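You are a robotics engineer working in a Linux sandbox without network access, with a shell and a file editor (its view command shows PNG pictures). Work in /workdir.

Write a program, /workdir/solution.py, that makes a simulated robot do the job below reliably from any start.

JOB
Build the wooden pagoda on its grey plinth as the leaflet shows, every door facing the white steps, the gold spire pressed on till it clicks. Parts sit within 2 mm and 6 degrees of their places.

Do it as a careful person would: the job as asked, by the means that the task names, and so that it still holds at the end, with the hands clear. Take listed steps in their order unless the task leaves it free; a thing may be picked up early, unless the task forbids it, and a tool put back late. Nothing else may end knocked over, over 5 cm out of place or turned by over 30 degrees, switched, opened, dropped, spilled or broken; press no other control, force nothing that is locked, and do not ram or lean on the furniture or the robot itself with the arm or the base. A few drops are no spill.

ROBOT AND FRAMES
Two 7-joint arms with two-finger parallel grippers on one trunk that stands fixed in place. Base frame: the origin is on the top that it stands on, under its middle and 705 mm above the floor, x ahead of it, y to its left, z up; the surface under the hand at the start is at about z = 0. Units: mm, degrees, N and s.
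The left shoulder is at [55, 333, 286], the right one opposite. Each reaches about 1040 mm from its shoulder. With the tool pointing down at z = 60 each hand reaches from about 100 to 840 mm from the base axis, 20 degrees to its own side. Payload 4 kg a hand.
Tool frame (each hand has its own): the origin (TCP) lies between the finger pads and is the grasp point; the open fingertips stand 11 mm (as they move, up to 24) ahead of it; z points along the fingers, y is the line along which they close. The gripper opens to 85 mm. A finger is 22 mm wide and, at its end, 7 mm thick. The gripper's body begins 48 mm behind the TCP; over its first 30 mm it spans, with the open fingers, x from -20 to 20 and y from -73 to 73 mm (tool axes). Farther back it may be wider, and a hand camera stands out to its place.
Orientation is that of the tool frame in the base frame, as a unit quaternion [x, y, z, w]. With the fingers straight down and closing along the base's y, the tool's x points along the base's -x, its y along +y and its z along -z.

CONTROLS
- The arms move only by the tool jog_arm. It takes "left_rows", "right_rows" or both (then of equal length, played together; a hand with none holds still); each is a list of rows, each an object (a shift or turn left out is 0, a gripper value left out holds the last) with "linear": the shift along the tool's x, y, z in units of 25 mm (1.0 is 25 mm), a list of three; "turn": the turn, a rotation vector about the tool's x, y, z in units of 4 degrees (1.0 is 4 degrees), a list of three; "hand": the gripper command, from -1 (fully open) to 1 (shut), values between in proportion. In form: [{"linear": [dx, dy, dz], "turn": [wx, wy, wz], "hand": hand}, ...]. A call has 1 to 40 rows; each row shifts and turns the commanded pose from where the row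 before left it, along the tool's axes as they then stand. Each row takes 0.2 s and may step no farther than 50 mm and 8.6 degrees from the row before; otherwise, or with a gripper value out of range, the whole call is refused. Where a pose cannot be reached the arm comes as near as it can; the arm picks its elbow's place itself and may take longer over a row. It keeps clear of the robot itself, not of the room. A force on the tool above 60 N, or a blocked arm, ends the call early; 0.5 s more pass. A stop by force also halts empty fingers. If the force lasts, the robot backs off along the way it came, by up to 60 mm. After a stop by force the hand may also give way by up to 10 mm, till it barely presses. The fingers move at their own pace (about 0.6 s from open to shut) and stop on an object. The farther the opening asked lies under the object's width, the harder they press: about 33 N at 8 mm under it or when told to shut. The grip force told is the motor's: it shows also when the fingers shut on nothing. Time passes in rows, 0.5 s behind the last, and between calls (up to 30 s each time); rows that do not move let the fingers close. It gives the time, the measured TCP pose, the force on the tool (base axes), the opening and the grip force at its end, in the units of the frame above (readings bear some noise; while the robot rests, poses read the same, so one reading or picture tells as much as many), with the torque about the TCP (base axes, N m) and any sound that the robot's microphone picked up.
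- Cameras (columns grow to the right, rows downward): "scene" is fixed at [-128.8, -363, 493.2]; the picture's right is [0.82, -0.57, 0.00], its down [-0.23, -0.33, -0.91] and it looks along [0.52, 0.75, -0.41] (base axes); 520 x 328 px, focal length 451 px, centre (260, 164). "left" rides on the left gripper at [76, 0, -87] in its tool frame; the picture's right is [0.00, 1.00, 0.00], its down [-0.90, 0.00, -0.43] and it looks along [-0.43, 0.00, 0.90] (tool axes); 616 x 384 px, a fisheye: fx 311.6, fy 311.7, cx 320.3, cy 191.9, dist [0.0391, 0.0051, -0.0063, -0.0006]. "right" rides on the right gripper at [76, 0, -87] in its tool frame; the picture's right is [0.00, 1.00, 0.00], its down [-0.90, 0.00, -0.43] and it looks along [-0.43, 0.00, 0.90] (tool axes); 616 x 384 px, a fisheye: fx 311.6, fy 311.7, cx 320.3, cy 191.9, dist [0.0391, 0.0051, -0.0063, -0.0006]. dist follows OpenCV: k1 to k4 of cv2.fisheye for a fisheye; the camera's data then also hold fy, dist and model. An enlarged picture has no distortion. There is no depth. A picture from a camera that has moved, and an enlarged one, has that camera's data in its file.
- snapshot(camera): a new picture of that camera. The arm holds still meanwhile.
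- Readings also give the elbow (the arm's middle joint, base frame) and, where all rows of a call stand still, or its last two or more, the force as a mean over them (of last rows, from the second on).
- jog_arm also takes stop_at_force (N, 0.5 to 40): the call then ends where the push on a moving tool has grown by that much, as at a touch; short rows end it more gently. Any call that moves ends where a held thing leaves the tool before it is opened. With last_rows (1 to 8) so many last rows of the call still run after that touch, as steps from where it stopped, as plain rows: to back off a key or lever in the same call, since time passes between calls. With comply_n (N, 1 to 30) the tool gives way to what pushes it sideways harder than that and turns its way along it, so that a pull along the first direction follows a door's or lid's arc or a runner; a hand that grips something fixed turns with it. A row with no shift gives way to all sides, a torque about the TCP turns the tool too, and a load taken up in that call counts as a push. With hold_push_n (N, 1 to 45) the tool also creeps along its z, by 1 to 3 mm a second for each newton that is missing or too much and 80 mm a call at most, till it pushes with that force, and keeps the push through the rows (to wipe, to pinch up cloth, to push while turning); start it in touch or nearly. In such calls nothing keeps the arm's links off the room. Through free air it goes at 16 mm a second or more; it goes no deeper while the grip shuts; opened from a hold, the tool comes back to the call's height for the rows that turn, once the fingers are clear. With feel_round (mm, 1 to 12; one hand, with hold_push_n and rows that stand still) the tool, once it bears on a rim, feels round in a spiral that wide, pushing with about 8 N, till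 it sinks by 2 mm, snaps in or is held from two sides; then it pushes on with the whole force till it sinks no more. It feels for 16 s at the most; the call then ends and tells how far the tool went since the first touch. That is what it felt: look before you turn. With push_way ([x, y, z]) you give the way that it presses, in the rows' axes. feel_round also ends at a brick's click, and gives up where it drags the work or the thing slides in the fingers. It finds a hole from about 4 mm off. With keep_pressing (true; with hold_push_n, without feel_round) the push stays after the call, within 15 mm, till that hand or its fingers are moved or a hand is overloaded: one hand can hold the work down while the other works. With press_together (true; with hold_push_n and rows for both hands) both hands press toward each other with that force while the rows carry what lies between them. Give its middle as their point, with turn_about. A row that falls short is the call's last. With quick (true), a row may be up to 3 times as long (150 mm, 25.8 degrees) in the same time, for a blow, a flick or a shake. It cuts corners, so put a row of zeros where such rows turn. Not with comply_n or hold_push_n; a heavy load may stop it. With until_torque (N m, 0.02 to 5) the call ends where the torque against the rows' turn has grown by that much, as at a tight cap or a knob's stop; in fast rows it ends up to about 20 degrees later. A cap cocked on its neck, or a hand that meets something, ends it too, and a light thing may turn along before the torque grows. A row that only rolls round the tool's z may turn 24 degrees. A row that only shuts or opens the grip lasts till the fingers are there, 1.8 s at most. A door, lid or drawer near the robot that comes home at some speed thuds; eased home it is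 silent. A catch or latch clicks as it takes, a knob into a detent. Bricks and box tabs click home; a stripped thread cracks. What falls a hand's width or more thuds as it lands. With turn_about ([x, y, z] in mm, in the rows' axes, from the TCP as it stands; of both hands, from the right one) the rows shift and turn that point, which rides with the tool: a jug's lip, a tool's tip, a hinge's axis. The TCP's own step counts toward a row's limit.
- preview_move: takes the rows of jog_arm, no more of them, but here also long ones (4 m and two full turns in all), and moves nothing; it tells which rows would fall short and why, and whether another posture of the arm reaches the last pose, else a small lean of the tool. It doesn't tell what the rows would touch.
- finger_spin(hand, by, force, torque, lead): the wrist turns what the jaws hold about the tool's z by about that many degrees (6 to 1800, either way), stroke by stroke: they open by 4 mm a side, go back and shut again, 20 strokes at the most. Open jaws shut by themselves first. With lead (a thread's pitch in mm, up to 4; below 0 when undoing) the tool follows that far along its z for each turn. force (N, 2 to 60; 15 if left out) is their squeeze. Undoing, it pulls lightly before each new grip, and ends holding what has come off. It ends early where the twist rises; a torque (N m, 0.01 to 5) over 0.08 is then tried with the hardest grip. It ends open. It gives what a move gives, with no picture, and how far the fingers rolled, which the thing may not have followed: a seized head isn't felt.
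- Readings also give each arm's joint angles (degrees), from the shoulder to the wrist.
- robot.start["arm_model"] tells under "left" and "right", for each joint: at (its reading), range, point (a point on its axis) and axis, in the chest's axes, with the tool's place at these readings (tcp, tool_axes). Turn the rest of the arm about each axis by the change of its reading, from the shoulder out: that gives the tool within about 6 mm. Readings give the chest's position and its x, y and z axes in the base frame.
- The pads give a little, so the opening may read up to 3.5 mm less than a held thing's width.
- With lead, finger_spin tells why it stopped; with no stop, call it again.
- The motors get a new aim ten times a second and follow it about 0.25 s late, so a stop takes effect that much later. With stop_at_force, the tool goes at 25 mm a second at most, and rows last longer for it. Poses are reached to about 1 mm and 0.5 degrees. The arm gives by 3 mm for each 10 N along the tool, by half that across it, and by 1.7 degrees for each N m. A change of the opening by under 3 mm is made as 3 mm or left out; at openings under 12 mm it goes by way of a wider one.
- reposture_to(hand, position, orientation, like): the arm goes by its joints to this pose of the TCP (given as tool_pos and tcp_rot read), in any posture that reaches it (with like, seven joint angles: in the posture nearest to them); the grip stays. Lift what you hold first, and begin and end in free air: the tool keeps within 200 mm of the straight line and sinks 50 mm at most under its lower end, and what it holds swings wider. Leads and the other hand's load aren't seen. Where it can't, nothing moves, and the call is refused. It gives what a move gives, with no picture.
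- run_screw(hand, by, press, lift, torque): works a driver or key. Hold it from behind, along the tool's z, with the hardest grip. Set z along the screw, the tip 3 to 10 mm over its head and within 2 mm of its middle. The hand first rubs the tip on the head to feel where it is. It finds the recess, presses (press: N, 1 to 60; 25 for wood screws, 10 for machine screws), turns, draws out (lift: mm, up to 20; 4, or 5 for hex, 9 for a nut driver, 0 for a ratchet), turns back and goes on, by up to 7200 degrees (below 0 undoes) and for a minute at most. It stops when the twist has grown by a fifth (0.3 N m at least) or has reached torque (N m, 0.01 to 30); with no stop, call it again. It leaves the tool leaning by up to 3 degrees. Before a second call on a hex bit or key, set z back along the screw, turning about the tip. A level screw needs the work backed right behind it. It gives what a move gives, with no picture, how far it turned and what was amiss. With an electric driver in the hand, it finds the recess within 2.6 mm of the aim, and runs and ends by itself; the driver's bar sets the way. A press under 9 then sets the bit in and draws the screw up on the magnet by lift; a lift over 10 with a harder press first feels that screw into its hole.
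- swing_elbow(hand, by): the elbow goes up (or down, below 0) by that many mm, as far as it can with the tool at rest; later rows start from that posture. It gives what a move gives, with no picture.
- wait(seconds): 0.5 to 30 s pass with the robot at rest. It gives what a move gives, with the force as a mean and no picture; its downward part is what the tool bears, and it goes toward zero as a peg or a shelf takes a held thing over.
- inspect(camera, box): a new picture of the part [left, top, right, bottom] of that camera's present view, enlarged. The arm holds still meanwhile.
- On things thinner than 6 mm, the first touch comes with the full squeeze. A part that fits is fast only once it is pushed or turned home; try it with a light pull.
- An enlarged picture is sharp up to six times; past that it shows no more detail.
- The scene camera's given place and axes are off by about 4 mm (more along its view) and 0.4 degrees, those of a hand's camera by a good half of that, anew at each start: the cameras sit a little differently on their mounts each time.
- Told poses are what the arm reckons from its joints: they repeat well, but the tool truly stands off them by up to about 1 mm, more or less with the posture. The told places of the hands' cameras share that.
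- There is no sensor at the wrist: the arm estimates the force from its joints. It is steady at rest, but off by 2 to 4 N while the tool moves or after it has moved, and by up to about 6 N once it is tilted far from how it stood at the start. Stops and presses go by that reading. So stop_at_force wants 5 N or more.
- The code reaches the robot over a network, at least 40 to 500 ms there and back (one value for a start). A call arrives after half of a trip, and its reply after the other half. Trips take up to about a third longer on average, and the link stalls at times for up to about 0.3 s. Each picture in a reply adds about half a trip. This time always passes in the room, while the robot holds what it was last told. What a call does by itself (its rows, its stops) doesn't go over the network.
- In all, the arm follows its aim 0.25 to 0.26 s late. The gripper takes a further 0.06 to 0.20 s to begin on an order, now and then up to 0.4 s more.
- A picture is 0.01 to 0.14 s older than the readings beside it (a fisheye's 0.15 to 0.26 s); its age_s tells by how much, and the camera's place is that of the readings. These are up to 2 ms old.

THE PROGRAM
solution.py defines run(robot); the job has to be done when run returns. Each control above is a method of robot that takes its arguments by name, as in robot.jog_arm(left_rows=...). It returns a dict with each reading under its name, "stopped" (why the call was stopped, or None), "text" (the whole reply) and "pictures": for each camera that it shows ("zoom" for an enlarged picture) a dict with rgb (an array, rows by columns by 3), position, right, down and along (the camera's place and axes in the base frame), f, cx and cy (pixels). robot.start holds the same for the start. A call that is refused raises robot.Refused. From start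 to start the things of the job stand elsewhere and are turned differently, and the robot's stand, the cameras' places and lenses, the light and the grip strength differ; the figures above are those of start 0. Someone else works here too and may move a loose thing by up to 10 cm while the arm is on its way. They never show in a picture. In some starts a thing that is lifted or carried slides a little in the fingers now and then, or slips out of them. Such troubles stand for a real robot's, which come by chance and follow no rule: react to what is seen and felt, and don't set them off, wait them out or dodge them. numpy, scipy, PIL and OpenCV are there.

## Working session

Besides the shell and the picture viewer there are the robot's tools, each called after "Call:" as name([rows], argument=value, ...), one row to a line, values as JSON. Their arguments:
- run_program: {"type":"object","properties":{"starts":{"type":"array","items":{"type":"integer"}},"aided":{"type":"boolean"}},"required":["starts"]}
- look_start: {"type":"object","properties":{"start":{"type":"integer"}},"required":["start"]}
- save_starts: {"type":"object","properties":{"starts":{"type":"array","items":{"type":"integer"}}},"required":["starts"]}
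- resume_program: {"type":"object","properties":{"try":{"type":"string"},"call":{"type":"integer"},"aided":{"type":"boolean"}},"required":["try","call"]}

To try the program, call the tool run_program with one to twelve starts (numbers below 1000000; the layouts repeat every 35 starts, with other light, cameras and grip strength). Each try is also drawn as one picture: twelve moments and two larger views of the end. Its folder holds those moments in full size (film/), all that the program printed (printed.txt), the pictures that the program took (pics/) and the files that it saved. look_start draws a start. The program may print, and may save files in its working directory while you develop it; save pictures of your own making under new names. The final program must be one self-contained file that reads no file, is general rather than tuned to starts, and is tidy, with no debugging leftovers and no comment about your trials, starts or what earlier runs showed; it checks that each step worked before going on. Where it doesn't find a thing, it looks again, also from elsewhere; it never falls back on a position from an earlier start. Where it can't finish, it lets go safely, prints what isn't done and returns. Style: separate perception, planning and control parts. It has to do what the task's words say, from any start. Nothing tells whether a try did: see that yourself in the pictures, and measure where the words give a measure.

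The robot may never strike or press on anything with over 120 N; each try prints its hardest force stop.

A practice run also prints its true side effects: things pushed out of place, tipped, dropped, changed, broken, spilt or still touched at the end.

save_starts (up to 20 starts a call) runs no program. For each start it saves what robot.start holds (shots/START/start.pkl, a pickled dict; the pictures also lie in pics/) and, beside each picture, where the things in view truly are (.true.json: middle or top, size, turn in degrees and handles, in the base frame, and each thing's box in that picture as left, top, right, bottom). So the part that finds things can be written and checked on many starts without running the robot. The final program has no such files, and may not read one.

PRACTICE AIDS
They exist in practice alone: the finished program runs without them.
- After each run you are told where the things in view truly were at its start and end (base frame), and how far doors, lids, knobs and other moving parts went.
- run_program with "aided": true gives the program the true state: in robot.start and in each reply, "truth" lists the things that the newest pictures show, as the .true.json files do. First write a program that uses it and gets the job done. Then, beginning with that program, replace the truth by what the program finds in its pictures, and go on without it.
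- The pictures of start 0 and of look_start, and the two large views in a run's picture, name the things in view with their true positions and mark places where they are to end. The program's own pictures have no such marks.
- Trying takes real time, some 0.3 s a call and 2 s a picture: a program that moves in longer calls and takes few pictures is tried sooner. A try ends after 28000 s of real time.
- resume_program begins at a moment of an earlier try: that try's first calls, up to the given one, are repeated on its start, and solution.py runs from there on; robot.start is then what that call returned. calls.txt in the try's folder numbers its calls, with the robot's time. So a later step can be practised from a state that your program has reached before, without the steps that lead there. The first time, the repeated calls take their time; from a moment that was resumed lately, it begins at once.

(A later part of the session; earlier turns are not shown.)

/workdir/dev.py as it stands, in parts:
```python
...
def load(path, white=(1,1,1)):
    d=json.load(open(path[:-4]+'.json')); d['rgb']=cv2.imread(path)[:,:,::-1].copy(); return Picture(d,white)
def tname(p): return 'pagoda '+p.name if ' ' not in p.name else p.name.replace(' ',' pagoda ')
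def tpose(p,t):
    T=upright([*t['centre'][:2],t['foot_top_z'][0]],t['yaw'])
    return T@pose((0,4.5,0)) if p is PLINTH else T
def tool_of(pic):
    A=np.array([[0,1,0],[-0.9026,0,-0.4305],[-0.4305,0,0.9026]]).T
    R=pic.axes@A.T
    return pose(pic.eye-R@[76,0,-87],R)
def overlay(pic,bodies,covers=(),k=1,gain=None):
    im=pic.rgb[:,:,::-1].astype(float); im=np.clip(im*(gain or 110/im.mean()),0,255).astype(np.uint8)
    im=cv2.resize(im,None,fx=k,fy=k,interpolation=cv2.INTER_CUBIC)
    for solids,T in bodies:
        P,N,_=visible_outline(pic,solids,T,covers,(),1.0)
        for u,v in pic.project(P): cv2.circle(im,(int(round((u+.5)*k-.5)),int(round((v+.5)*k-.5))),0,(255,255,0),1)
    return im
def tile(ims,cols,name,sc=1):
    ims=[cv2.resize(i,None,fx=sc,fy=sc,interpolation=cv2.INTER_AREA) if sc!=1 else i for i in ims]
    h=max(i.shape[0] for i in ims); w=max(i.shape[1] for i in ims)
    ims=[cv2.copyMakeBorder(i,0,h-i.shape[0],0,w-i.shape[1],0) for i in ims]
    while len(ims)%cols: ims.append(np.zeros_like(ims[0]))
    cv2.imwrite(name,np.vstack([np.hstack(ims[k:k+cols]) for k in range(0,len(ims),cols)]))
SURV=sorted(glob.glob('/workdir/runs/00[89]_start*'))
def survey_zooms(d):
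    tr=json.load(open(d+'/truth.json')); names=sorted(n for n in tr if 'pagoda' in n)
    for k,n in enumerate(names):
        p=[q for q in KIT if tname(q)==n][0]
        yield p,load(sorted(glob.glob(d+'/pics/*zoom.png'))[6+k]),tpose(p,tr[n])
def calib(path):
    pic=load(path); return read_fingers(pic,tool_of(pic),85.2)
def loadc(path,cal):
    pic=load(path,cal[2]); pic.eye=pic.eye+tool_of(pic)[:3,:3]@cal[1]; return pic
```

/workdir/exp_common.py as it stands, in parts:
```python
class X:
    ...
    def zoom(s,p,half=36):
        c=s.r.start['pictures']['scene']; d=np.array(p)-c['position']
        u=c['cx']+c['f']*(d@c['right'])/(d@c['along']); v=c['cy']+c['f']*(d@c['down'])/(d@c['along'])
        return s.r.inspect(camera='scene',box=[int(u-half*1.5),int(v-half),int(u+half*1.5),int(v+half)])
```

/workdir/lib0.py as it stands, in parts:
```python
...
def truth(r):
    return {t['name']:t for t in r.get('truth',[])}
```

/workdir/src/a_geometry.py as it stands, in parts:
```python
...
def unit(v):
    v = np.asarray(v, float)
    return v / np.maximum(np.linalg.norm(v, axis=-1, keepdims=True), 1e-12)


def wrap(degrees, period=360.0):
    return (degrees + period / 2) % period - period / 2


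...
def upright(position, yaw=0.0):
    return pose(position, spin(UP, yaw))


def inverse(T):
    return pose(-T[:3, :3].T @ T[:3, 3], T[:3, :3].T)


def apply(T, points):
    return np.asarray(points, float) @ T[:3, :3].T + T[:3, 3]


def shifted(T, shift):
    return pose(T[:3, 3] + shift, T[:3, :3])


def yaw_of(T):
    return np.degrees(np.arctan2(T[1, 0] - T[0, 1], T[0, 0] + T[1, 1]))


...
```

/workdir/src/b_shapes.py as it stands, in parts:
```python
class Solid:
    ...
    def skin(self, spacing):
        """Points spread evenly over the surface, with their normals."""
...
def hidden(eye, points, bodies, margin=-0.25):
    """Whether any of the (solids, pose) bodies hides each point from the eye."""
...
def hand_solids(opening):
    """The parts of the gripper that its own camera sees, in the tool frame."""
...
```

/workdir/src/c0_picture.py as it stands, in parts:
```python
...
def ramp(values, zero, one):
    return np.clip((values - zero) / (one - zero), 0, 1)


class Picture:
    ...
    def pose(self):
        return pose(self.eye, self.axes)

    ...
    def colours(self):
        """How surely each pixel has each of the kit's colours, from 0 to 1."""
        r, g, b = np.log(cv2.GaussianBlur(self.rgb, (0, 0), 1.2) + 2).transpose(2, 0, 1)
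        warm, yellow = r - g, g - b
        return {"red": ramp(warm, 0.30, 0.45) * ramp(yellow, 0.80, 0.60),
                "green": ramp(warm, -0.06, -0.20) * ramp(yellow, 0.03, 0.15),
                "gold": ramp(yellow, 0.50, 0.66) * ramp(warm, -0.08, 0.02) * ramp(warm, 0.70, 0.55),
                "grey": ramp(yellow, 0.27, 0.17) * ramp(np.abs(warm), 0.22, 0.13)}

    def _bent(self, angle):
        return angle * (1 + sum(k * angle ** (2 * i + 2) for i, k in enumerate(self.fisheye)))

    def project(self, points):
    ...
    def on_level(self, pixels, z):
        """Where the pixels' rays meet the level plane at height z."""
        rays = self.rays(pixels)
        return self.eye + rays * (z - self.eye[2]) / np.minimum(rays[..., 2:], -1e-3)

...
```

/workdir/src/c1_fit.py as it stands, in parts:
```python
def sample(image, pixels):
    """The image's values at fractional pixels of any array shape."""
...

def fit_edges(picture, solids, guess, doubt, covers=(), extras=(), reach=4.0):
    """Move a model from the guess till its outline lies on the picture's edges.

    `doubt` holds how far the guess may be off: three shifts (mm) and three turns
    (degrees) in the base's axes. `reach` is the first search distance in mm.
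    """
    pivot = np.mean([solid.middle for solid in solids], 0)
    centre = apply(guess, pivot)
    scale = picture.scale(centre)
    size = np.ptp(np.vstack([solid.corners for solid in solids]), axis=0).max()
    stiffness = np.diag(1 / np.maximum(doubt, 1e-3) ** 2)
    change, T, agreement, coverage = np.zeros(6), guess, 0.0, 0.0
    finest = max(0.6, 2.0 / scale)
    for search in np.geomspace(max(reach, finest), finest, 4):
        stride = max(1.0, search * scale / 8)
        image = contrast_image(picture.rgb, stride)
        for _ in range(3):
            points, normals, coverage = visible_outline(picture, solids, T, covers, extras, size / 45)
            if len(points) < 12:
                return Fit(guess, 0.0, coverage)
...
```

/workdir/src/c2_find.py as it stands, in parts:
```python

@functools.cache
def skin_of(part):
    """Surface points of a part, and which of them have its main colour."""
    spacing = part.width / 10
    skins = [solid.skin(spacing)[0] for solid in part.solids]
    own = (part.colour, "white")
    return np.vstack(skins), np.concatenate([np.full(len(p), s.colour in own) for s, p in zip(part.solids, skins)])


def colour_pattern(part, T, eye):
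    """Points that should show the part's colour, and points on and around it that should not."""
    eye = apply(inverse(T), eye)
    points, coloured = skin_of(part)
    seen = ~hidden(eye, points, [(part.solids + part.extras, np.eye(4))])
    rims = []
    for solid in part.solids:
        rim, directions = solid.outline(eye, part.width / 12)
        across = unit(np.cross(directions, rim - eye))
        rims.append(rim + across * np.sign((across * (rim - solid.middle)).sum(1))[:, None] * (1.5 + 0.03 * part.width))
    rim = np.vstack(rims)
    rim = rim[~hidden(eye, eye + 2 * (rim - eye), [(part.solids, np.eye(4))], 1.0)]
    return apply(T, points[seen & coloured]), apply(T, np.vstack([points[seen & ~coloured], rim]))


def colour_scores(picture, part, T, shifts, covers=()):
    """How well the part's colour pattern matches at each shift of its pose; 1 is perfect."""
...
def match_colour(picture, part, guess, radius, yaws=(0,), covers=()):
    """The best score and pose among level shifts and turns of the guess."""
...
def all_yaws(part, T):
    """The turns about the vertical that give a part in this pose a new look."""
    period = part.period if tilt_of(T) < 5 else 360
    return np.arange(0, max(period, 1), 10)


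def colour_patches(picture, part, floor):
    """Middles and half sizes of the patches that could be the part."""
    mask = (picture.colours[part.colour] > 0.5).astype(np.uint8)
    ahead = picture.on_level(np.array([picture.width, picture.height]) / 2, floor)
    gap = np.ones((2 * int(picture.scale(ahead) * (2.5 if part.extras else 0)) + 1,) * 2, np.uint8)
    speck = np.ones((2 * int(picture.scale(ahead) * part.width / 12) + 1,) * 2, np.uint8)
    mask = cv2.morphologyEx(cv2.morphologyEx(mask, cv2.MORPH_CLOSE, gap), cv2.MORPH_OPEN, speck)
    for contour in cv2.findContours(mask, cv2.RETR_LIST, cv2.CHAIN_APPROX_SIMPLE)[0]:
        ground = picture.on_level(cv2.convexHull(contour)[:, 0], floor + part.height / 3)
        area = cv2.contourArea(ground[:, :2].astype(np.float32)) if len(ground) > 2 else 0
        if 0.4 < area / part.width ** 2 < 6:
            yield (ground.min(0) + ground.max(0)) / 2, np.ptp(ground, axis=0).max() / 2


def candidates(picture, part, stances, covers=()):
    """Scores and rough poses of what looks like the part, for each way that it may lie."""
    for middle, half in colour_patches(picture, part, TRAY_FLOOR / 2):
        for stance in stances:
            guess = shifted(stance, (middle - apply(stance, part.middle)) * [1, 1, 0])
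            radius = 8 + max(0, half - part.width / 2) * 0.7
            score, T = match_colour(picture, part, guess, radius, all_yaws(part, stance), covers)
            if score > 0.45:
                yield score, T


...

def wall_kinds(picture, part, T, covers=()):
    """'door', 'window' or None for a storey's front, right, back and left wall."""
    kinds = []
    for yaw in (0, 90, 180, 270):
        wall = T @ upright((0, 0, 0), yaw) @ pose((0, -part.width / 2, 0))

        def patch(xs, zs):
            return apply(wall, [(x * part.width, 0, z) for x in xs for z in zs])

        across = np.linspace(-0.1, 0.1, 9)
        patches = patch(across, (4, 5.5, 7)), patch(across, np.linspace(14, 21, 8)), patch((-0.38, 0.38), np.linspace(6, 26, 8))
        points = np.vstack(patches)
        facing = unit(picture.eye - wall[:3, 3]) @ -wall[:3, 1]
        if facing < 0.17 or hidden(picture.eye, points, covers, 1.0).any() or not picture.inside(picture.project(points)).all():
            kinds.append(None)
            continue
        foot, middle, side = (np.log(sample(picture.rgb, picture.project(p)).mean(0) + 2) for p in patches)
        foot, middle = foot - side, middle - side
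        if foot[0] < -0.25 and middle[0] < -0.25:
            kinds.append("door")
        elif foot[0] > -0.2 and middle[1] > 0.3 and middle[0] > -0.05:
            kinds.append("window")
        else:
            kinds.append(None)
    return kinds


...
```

```bash
cd /workdir && python - <<'EOF'
s=open('src/c0_picture.py').read()
a=s.index('        return {"red"'); b=s.index('    def _bent')
s=s[:a]+'''        return {"red": ramp(warm, 0.42, 0.68) * ramp(yellow, 0.70, 0.45),
                "green": ramp(warm, -0.12, -0.40) * ramp(yellow, 0.15, 0.35),
                "gold": ramp(yellow, 0.52, 0.70) * ramp(warm, -0.05, 0.10) * ramp(warm, 0.65, 0.50),
                "grey": ramp(yellow, 0.25, 0.13) * ramp(yellow, -0.30, -0.18) * ramp(np.abs(warm), 0.22, 0.13)}

'''+s[b:]
open('src/c0_picture.py','w').write(s)

s=open('src/c1_fit.py').read()
s=s.replace('''def fit_edges(picture, solids, guess, doubt, covers=(), extras=(), reach=4.0):''','''def fit_edges(picture, solids, guess, doubt, covers=(), extras=(), reach=4.0, axes=np.eye(3)):''')
s=s.replace('''(degrees) in the base's axes. `reach` is the first search distance in mm.''','''(degrees) along the given axes. `reach` is the first search distance in mm.''')
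s=s.replace('''    stiffness = np.diag(1 / np.maximum(doubt, 1e-3) ** 2)
''','''    frame = np.kron(np.eye(2), axes)
    stiffness = frame @ np.diag(1 / np.maximum(doubt, 1e-3) ** 2) @ frame.T
''')
open('src/c1_fit.py','w').write(s)

s=open('src/c2_find.py').read()
a=s.index('def candidates('); b=s.index('def wall_kinds')
s=s[:a]+'''def set_at(part, stance, middle):
    """The part in this stance with its middle over a point."""
    return shifted(stance, (middle - apply(stance, part.middle)) * [1, 1, 0])


def candidates(picture, part, stances, covers=()):
    """Scores and rough poses of what looks like the part, for each way that it may lie."""
    for middle, half in colour_patches(picture, part, TRAY_FLOOR / 2):
        radius = 8 + max(0, half - part.width / 2) * 0.7
        for stance in stances:
            score, T = match_colour(picture, part, set_at(part, stance, middle), radius, all_yaws(part, stance), covers)
            if score > 0.4:
                yield score, T


@dataclass
class Sighting:
    pose: np.ndarray
    colour: float
    agreement: float
    coverage: float

    @property
    def quality(self):
        return self.colour + self.agreement

    @property
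    def good(self):
        return self.colour > 0.5 and self.agreement > 0.5 and self.quality > 1.35 and self.coverage > 0.35


def measure(picture, part, guess, doubt, covers=(), reach=4.0, axes=np.eye(3)):
    """Fit the part's outline near the guess and judge the result."""
    fit = fit_edges(picture, part.solids, guess, doubt, covers, part.extras, reach, axes)
    return Sighting(fit.pose, colour_scores(picture, part, fit.pose, np.zeros(3), covers)[0], fit.agreement, fit.coverage)


def recognise(picture, part, guess, radius, doubt, covers=()):
    """The best sighting of the part near the guess, however it is turned about the vertical."""
    yaws = all_yaws(part, guess)
    found = []
    for quarter in np.array_split(yaws, max(1, len(yaws) // 9)):
        score, T = match_colour(picture, part, guess, radius, quarter, covers)
        found.append(measure(picture, part, T, doubt, covers) if score > 0.35 else Sighting(T, score, 0, 0))
    return max(found, key=lambda sighting: sighting.quality)


def steps_show(picture, T):
    """Whether the plinth in this pose has its pale steps at its front."""
    def brightness(ys, z):
        points = apply(T, [(x, y, z) for x in np.linspace(-14, 14, 8) for y in ys])
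        return np.log(np.median(sample(picture.rgb, picture.project(points))) + 2)

    return brightness((-50, -47, -44), 18) - brightness((-35, -32, -29), 24) > 0.1


'''+s[b:]
open('src/c2_find.py','w').write(s)
EOF
cat > t4.py <<'EOF'
exec(open('dev.py').read())
import time
for d in SURV:
    z=sorted(glob.glob(d+'/pics/*zoom.png')); cal=[calib(z[2]),calib(z[5])]
    tr=json.load(open(d+'/truth.json')); names=sorted(n for n in tr if 'pagoda' in n)
    tiles=[loadc(z[k],cal[0]) for k in (0,1)]; t=time.time(); out=[]; out2=[]
    for p in KIT:
        Tt=tpose(p,tr[tname(p)]); c=[]
        for pic in tiles:
            c+=list(candidates(pic,p,[pose((0,0,0 if p is PLINTH else 6))],[(hand_solids(85),tool_of(pic))]))
        c.sort(key=lambda x:-x[0]); ok=[s for s,T in c if np.linalg.norm(T[:2,3]-Tt[:2,3])<15]; bad=[s for s,T in c if np.linalg.norm(T[:2,3]-Tt[:2,3])>=15]
        out.append(f"{p.name[0]}{p.kind[:2]} {max(ok,default=0):.2f}/{max(bad,default=0):.2f}({len(bad)})")
        pic=loadc(z[6+names.index(tname(p))],cal[0 if Tt[1,3]>0 else 1])
        m=recognise(pic,p,upright(Tt[:3,3]+[4,3,0],13),14,[8,8,2,0,0,5])
        o=max([recognise(pic,q,upright(Tt[:3,3]+[4,3,0],13),14,[8,8,2,0,0,5]).quality for q in KIT if q.kind==p.kind and q is not p],default=0)
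        out2.append(f"{p.name[0]}{p.kind[:2]} {m.colour:.2f},{m.agreement:.2f}/{o:.2f} {np.linalg.norm(m.pose[:2,3]-Tt[:2,3]):.0f}mm{wrap(yaw_of(m.pose)-yaw_of(Tt),p.period or 1):+.0f}"+(str(steps_show(pic,m.pose)) if p is PLINTH else ''))
    print(d[-7:],' '.join(out),round(time.time()-t,1)); print('    ','|'.join(out2))
EOF
python t4.py
```

```text
_start2 ppl 0.82/0.82(6) lst 0.59/0.46(4) lro 0.00/0.42(1) mst 0.72/0.55(4) mro 0.00/0.00(0) sst 0.67/0.57(6) sro 0.00/0.00(0) ssp 0.85/0.53(3) 5.9
     ppl 0.92,0.86/0.00 2mm-0True|lst 0.70,0.99/1.00 4mm-0|lro 0.95,0.99/0.82 3mm-0|mst 0.69,0.97/1.05 2mm-0|mro 0.84,0.99/0.77 2mm-0|sst 0.65,0.99/0.82 2mm-0|sro 0.91,0.93/0.62 3mm-0|ssp 0.87,0.98/0.00 1mm+0
start11 ppl 0.85/0.82(3) lst 0.71/0.42(2) lro 0.00/0.41(1) mst 0.56/0.66(4) mro 0.00/0.00(0) sst 0.48/0.55(5) sro 0.00/0.49(2) ssp 0.56/0.52(1) 5.0
     ppl 0.90,0.61/0.00 2mm-0True|lst 0.66,0.36/1.25 9mm+0|lro 0.91,0.99/0.79 2mm+0|mst 0.67,1.00/1.17 2mm-0|mro 0.91,1.00/0.94 2mm-0|sst 0.77,1.00/0.31 2mm-0|sro 0.92,0.92/0.59 2mm+0|ssp 0.72,0.78/0.00 2mm+0
start12 ppl 0.89/0.83(2) lst 0.70/0.43(2) lro 0.00/0.00(0) mst 0.49/0.67(3) mro 0.00/0.00(0) sst 0.55/0.54(4) sro 0.00/0.57(3) ssp 0.78/0.45(2) 5.3
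     ppl 0.97,0.84/0.00 2mm-1True|lst 0.60,1.00/1.07 3mm-0|lro 0.93,1.00/0.88 2mm-0|mst 0.68,0.94/0.84 1mm+0|mro 0.92,1.00/0.66 1mm-0|sst 0.72,0.99/0.61 1mm+0|sro 0.78,0.94/0.69 3mm-0|ssp 0.77,0.85/0.00 2mm-0
start18 ppl 0.77/0.88(3) lst 0.64/0.47(3) lro 0.00/0.43(1) mst 0.75/0.59(4) mro 0.00/0.00(0) sst 0.67/0.58(8) sro 0.00/0.48(1) ssp 0.77/0.50(4) 5.5
     ppl 0.96,0.81/0.00 6mm+0True|lst 0.65,0.59/0.98 6mm-0|lro 0.86,0.72/0.83 7mm-0|mst 0.66,0.90/1.03 6mm+0|mro 0.86,0.87/0.87 6mm+0|sst 0.65,0.99/0.72 7mm+0|sro 0.86,0.69/0.53 6mm-0|ssp 0.84,0.96/0.00 8mm+0
start24 ppl 0.73/0.87(3) lst 0.71/0.48(3) lro 0.00/0.41(1) mst 0.69/0.59(3) mro 0.00/0.00(0) sst 0.56/0.58(7) sro 0.00/0.00(0) ssp 0.86/0.48(1) 4.8
     ppl 0.94,0.79/0.00 2mm+1True|lst 0.75,0.99/0.95 4mm-0|lro 0.98,0.96/0.81 5mm-0|mst 0.69,0.99/0.91 3mm+0|mro 0.83,0.84/0.75 2mm+0|sst 0.68,0.95/0.68 2mm+0|sro 0.90,0.85/0.61 4mm-0|ssp 0.87,0.97/0.00 5mm-0
_start3 ppl 0.76/0.56(4) lst 0.68/0.47(3) lro 0.80/0.41(1) mst 0.71/0.62(5) mro 0.64/0.52(1) sst 0.57/0.63(6) sro 0.78/0.46(1) ssp 0.67/0.47(3) 5.3
     ppl 0.94,0.69/0.00 5mm+0True|lst 0.73,0.99/1.10 4mm-1|lro 0.97,0.97/0.88 3mm-1|mst 0.70,0.98/0.99 4mm+0|mro 0.78,0.90/0.83 4mm-0|sst 0.59,0.98/0.80 4mm-0|sro 0.93,0.87/0.63 4mm-1|ssp 0.73,0.96/0.00 3mm+0
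start31 ppl 0.92/0.99(5) lst 0.70/0.41(1) lro 0.00/0.00(0) mst 0.55/0.64(1) mro 0.00/0.00(0) sst 0.46/0.47(5) sro 0.00/0.00(0) ssp 0.58/0.00(0) 5.6
     ppl 0.96,0.65/0.00 1mm-0True|lst 0.72,1.00/1.00 5mm+0|lro 0.91,0.85/0.67 3mm+0|mst 0.71,0.93/0.93 1mm-1|mro 0.88,0.88/0.71 0mm-1|sst 0.62,0.95/0.89 0mm-0|sro 0.70,0.69/0.66 3mm+0|ssp 0.73,0.92/0.00 4mm+0
start33 ppl 0.89/0.86(5) lst 0.73/0.48(5) lro 0.00/0.44(1) mst 0.66/0.58(4) mro 0.00/0.00(0) sst 0.69/0.68(9) sro 0.76/0.41(1) ssp 0.84/0.46(3) 5.5
     ppl 0.97,0.88/0.00 2mm+0True|lst 0.70,0.99/1.09 5mm-0|lro 0.96,0.99/0.77 4mm-0|mst 0.73,0.99/1.04 3mm+0|mro 0.88,1.00/0.76 3mm+0|sst 0.70,1.00/0.71 3mm+0|sro 0.90,0.93/0.64 4mm-0|ssp 0.87,0.98/0.00 4mm-0
_start7 ppl 0.86/0.76(2) lst 0.73/0.50(2) lro 0.00/0.00(0) mst 0.58/0.64(3) mro 0.67/0.00(0) sst 0.46/0.58(5) sro 0.00/0.55(3) ssp 0.59/0.52(1) 5.2
     ppl 0.95,0.65/0.00 2mm+1True|lst 0.72,1.00/0.89 7mm-0|lro 0.94,1.00/0.75 6mm-0|mst 0.59,0.63/1.13 5mm+0|mro 0.94,1.00/0.71 3mm+1|sst 0.62,0.99/0.35 3mm+0|sro 0.77,0.93/0.69 7mm-0|ssp 0.73,0.81/0.00 6mm+0
```

```bash
cd /workdir && cat > p4.py <<'EOF'
exec(open('dev.py').read())
ims=[]
def maps(pic):
    c=pic.colours; return (np.dstack([c['grey']*.6,np.maximum(c['green'],c['gold']),np.maximum(c['red'],c['gold'])])*255).astype(np.uint8)
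d=SURV[1]
z=sorted(glob.glob(d+'/pics/*zoom.png')); cal=[calib(z[2]),calib(z[5])]
tr=json.load(open(d+'/truth.json')); names=sorted(n for n in tr if 'pagoda' in n)
pic=loadc(z[0],cal[0]); ims+=[overlay(pic,[]),maps(pic)]
p=KIT[1]; pic=loadc(z[6+names.index(tname(p))],cal[0]); Tt=tpose(p,tr[tname(p)])
m=recognise(pic,p,upright(Tt[:3,3]+[4,3,0],13),14,[8,8,2,0,0,5])
ims+=[overlay(pic,[(p.solids,m.pose)]),maps(pic)]
for P,c in zip(colour_pattern(p,m.pose,pic.eye),((255,255,255),(255,128,0))):
    for u,v in pic.project(P): cv2.circle(ims[-1],(int(u),int(v)),2,c,-1)
tile(ims,2,'v/a.png',0.9)
EOF
python p4.py
```

```text
(no output)
```

View /workdir/v/a.png

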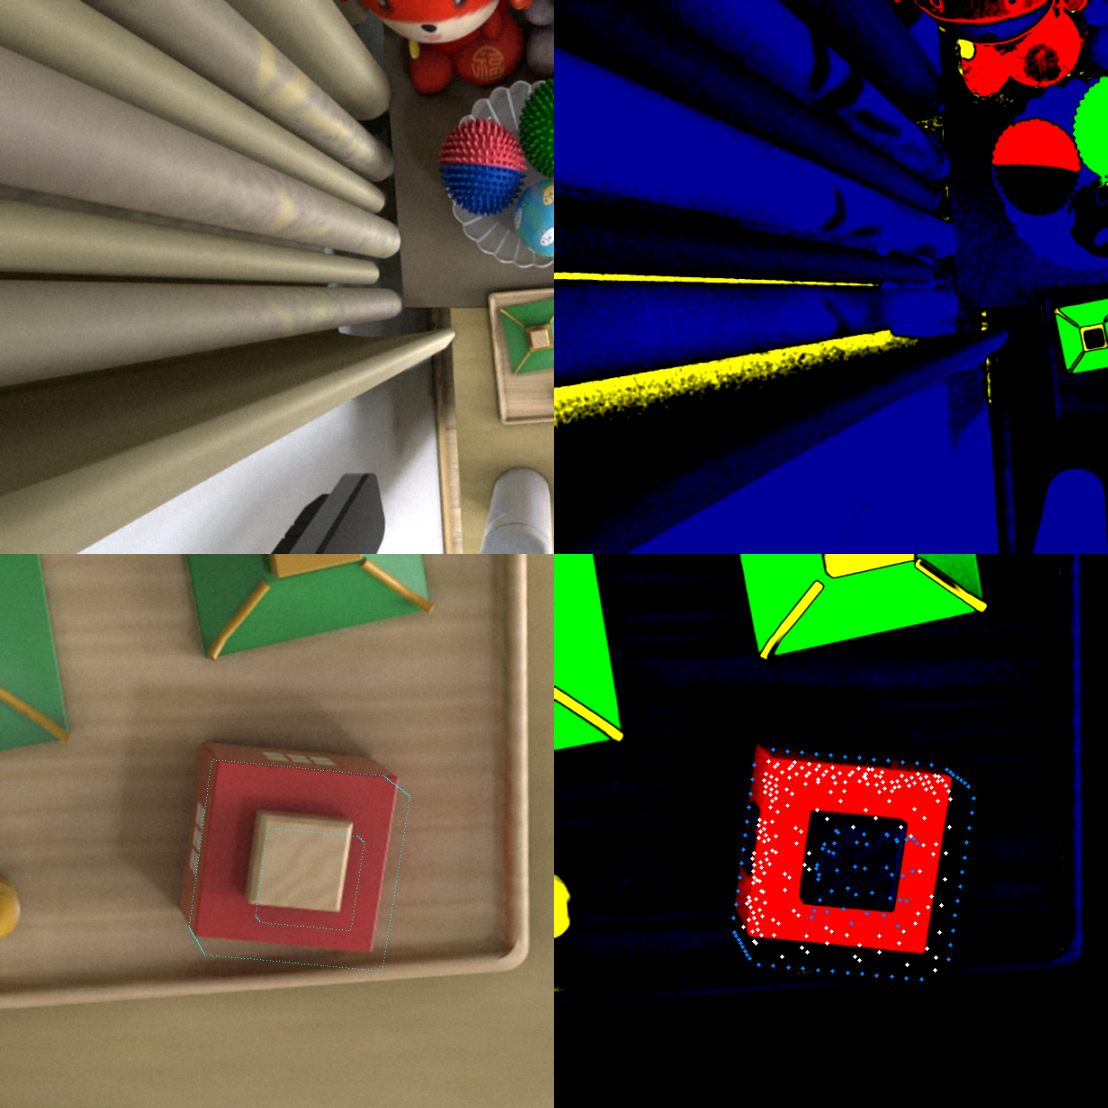

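```bash
cd /workdir && python - <<'EOF'
s=open('src/c2_find.py').read()
a=s.index('@functools.cache'); b=s.index('    rims = []')
s=s[:a]+'''@functools.cache
def skin_of(part):
    """Surface points of a part, their normals, and which of them have its main colour."""
    skins = [solid.skin(part.width / 13) for solid in part.solids]
    coloured = [np.full(len(points), solid.colour in (part.colour, "white")) for solid, (points, _) in zip(part.solids, skins)]
    return *(np.vstack(column) for column in zip(*skins)), np.concatenate(coloured)


def colour_pattern(part, T, eye):
    """Points that should show the part's colour, and points on and around it that should not."""
    eye = apply(inverse(T), eye)
    points, normals, coloured = skin_of(part)
    facing = (unit(eye - points) * normals).sum(1)
    seen = facing > 0.25 + 0.75 * (np.arange(len(points)) * 0.618034 % 1)
    seen &= ~hidden(eye, points, [(part.solids + part.extras, np.eye(4))])
'''+s[b:]
a=s.index('def colour_patches'); b=s.index('    for contour in')
s=s[:a]+'''def colour_patches(picture, part, floor):
    """Middles and half sizes of the patches that could be the part."""
    mask = sum(picture.colours[colour] for colour in {part.colour, *(extra.colour for extra in part.extras)}) > 0.5
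    scale = picture.scale(picture.on_level(np.array([picture.width, picture.height]) / 2, floor))
    gap, speck = (np.ones((2 * int(scale * size) + 1,) * 2, np.uint8) for size in (1.5, part.width / 14))
    mask = cv2.morphologyEx(cv2.morphologyEx(mask.astype(np.uint8), cv2.MORPH_CLOSE, gap), cv2.MORPH_OPEN, speck)
'''+s[b:]
open('src/c2_find.py','w').write(s)
EOF
python t4.py | cut -c1-260
```

```text
_start2 ppl 0.94/0.85(7) lst 0.77/0.74(4) lro 0.86/0.58(3) mst 0.83/0.74(5) mro 0.73/0.57(3) sst 0.84/0.52(5) sro 0.80/0.59(4) ssp 0.96/0.58(7) 5.4
     ppl 0.99,0.85/0.00 2mm-0True|lst 0.84,0.99/1.06 4mm-0|lro 0.95,0.99/0.96 3mm-0|mst 0.96,0.97/1.03 2mm-0|mro 0.93,0.99/0.89 2mm-0|sst 0.87,0.99/1.07 2mm-0|sro 0.95,0.94/0.76 3mm-0|ssp 0.97,0.98/0.00 1mm-0
start11 ppl 0.91/0.59(4) lst 0.86/0.48(1) lro 0.73/0.56(2) mst 0.66/0.55(3) mro 0.75/0.62(5) sst 0.52/0.50(4) sro 0.73/0.66(2) ssp 0.84/0.72(3) 4.7
     ppl 0.98,0.59/0.00 1mm-0True|lst 0.96,0.97/1.14 2mm+0|lro 0.99,0.99/0.74 2mm+0|mst 0.96,1.00/1.04 2mm-0|mro 0.99,1.00/0.89 2mm-0|sst 0.93,1.00/0.84 2mm-0|sro 0.93,0.92/0.74 2mm+0|ssp 0.91,0.78/0.00 2mm+0
start12 ppl 0.95/0.91(5) lst 0.89/0.44(2) lro 0.82/0.57(2) mst 0.63/0.56(3) mro 0.79/0.58(5) sst 0.65/0.48(2) sro 0.69/0.68(3) ssp 0.96/0.65(4) 4.6
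     ppl 0.98,0.84/0.00 2mm-1True|lst 0.96,1.00/0.93 3mm-0|lro 0.99,1.00/0.86 2mm-0|mst 0.98,0.94/0.79 1mm+0|mro 1.00,1.00/0.94 1mm-0|sst 0.93,0.99/0.78 1mm+0|sro 0.82,0.95/0.73 3mm-0|ssp 0.95,0.85/0.00 2mm-0
start18 ppl 0.87/0.91(5) lst 0.85/0.69(3) lro 0.85/0.57(2) mst 0.90/0.72(6) mro 0.78/0.53(2) sst 0.88/0.76(7) sro 0.78/0.51(3) ssp 0.95/0.56(10) 4.6
     ppl 0.99,0.81/0.00 6mm+0True|lst 0.89,0.59/0.96 6mm-0|lro 0.93,0.72/0.58 7mm-0|mst 0.93,0.90/0.92 6mm+0|mro 0.97,0.87/0.97 6mm+0|sst 0.95,0.98/0.75 7mm+0|sro 0.94,0.69/0.73 6mm-0|ssp 0.98,0.96/0.00 8mm+0
start24 ppl 0.86/0.61(3) lst 0.89/0.75(2) lro 0.85/0.56(2) mst 0.90/0.66(5) mro 0.76/0.56(2) sst 0.72/0.50(5) sro 0.79/0.52(3) ssp 0.94/0.60(6) 4.3
     ppl 0.98,0.79/0.00 2mm+1True|lst 0.88,0.99/0.83 4mm-0|lro 0.96,0.96/0.69 5mm-0|mst 0.95,0.99/1.09 3mm+0|mro 0.90,0.84/0.90 2mm+0|sst 0.86,0.94/0.86 1mm+1|sro 0.95,0.84/0.84 4mm-0|ssp 0.95,0.97/0.00 5mm-0
_start3 ppl 0.85/0.53(4) lst 0.87/0.71(3) lro 0.91/0.51(2) mst 0.90/0.57(5) mro 0.71/0.58(3) sst 0.83/0.50(6) sro 0.84/0.50(3) ssp 0.89/0.57(6) 4.5
     ppl 0.97,0.69/0.00 5mm+0True|lst 0.95,0.99/1.19 4mm-1|lro 0.97,0.97/1.01 3mm-1|mst 0.95,0.98/0.97 4mm+0|mro 0.85,0.90/0.88 4mm-0|sst 0.93,0.98/0.87 4mm-0|sro 0.97,0.87/0.86 4mm-1|ssp 0.90,0.96/0.00 3mm+0
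start31 ppl 0.96/0.99(6) lst 0.90/0.46(1) lro 0.81/0.57(2) mst 0.56/0.55(4) mro 0.74/0.49(2) sst 0.49/0.47(4) sro 0.68/0.74(2) ssp 0.85/0.65(2) 4.7
     ppl 0.99,0.65/0.00 1mm-0True|lst 0.95,1.00/0.92 5mm+0|lro 0.97,0.85/0.91 3mm+0|mst 0.88,0.93/0.94 1mm-1|mro 0.97,0.88/0.85 0mm-1|sst 0.82,0.95/1.00 0mm-0|sro 0.80,0.69/0.69 3mm+0|ssp 0.92,0.92/0.00 4mm+0
start33 ppl 0.96/0.94(5) lst 0.86/0.76(4) lro 0.88/0.57(2) mst 0.88/0.69(5) mro 0.82/0.57(3) sst 0.91/0.61(9) sro 0.83/0.52(3) ssp 0.96/0.57(6) 4.7
     ppl 0.99,0.88/0.00 2mm+0True|lst 0.88,0.99/1.08 5mm-0|lro 0.95,0.99/0.98 4mm-0|mst 0.96,0.99/0.92 3mm+0|mro 0.97,1.00/0.94 3mm+0|sst 0.96,1.00/0.91 3mm+0|sro 0.96,0.93/0.83 4mm-0|ssp 0.98,0.98/0.00 4mm-0
_start7 ppl 0.92/0.97(4) lst 0.91/0.52(2) lro 0.83/0.56(2) mst 0.65/0.53(4) mro 0.83/0.57(5) sst 0.52/0.50(4) sro 0.66/0.67(3) ssp 0.85/0.75(3) 4.0
     ppl 0.96,0.65/0.00 2mm+1True|lst 0.97,1.00/0.83 7mm-0|lro 0.98,1.00/0.70 6mm-0|mst 0.92,0.99/1.08 3mm+1|mro 0.99,1.00/0.80 3mm+1|sst 0.87,0.99/0.98 3mm+0|sro 0.78,0.93/0.57 7mm-0|ssp 0.93,0.81/0.00 6mm-0
```

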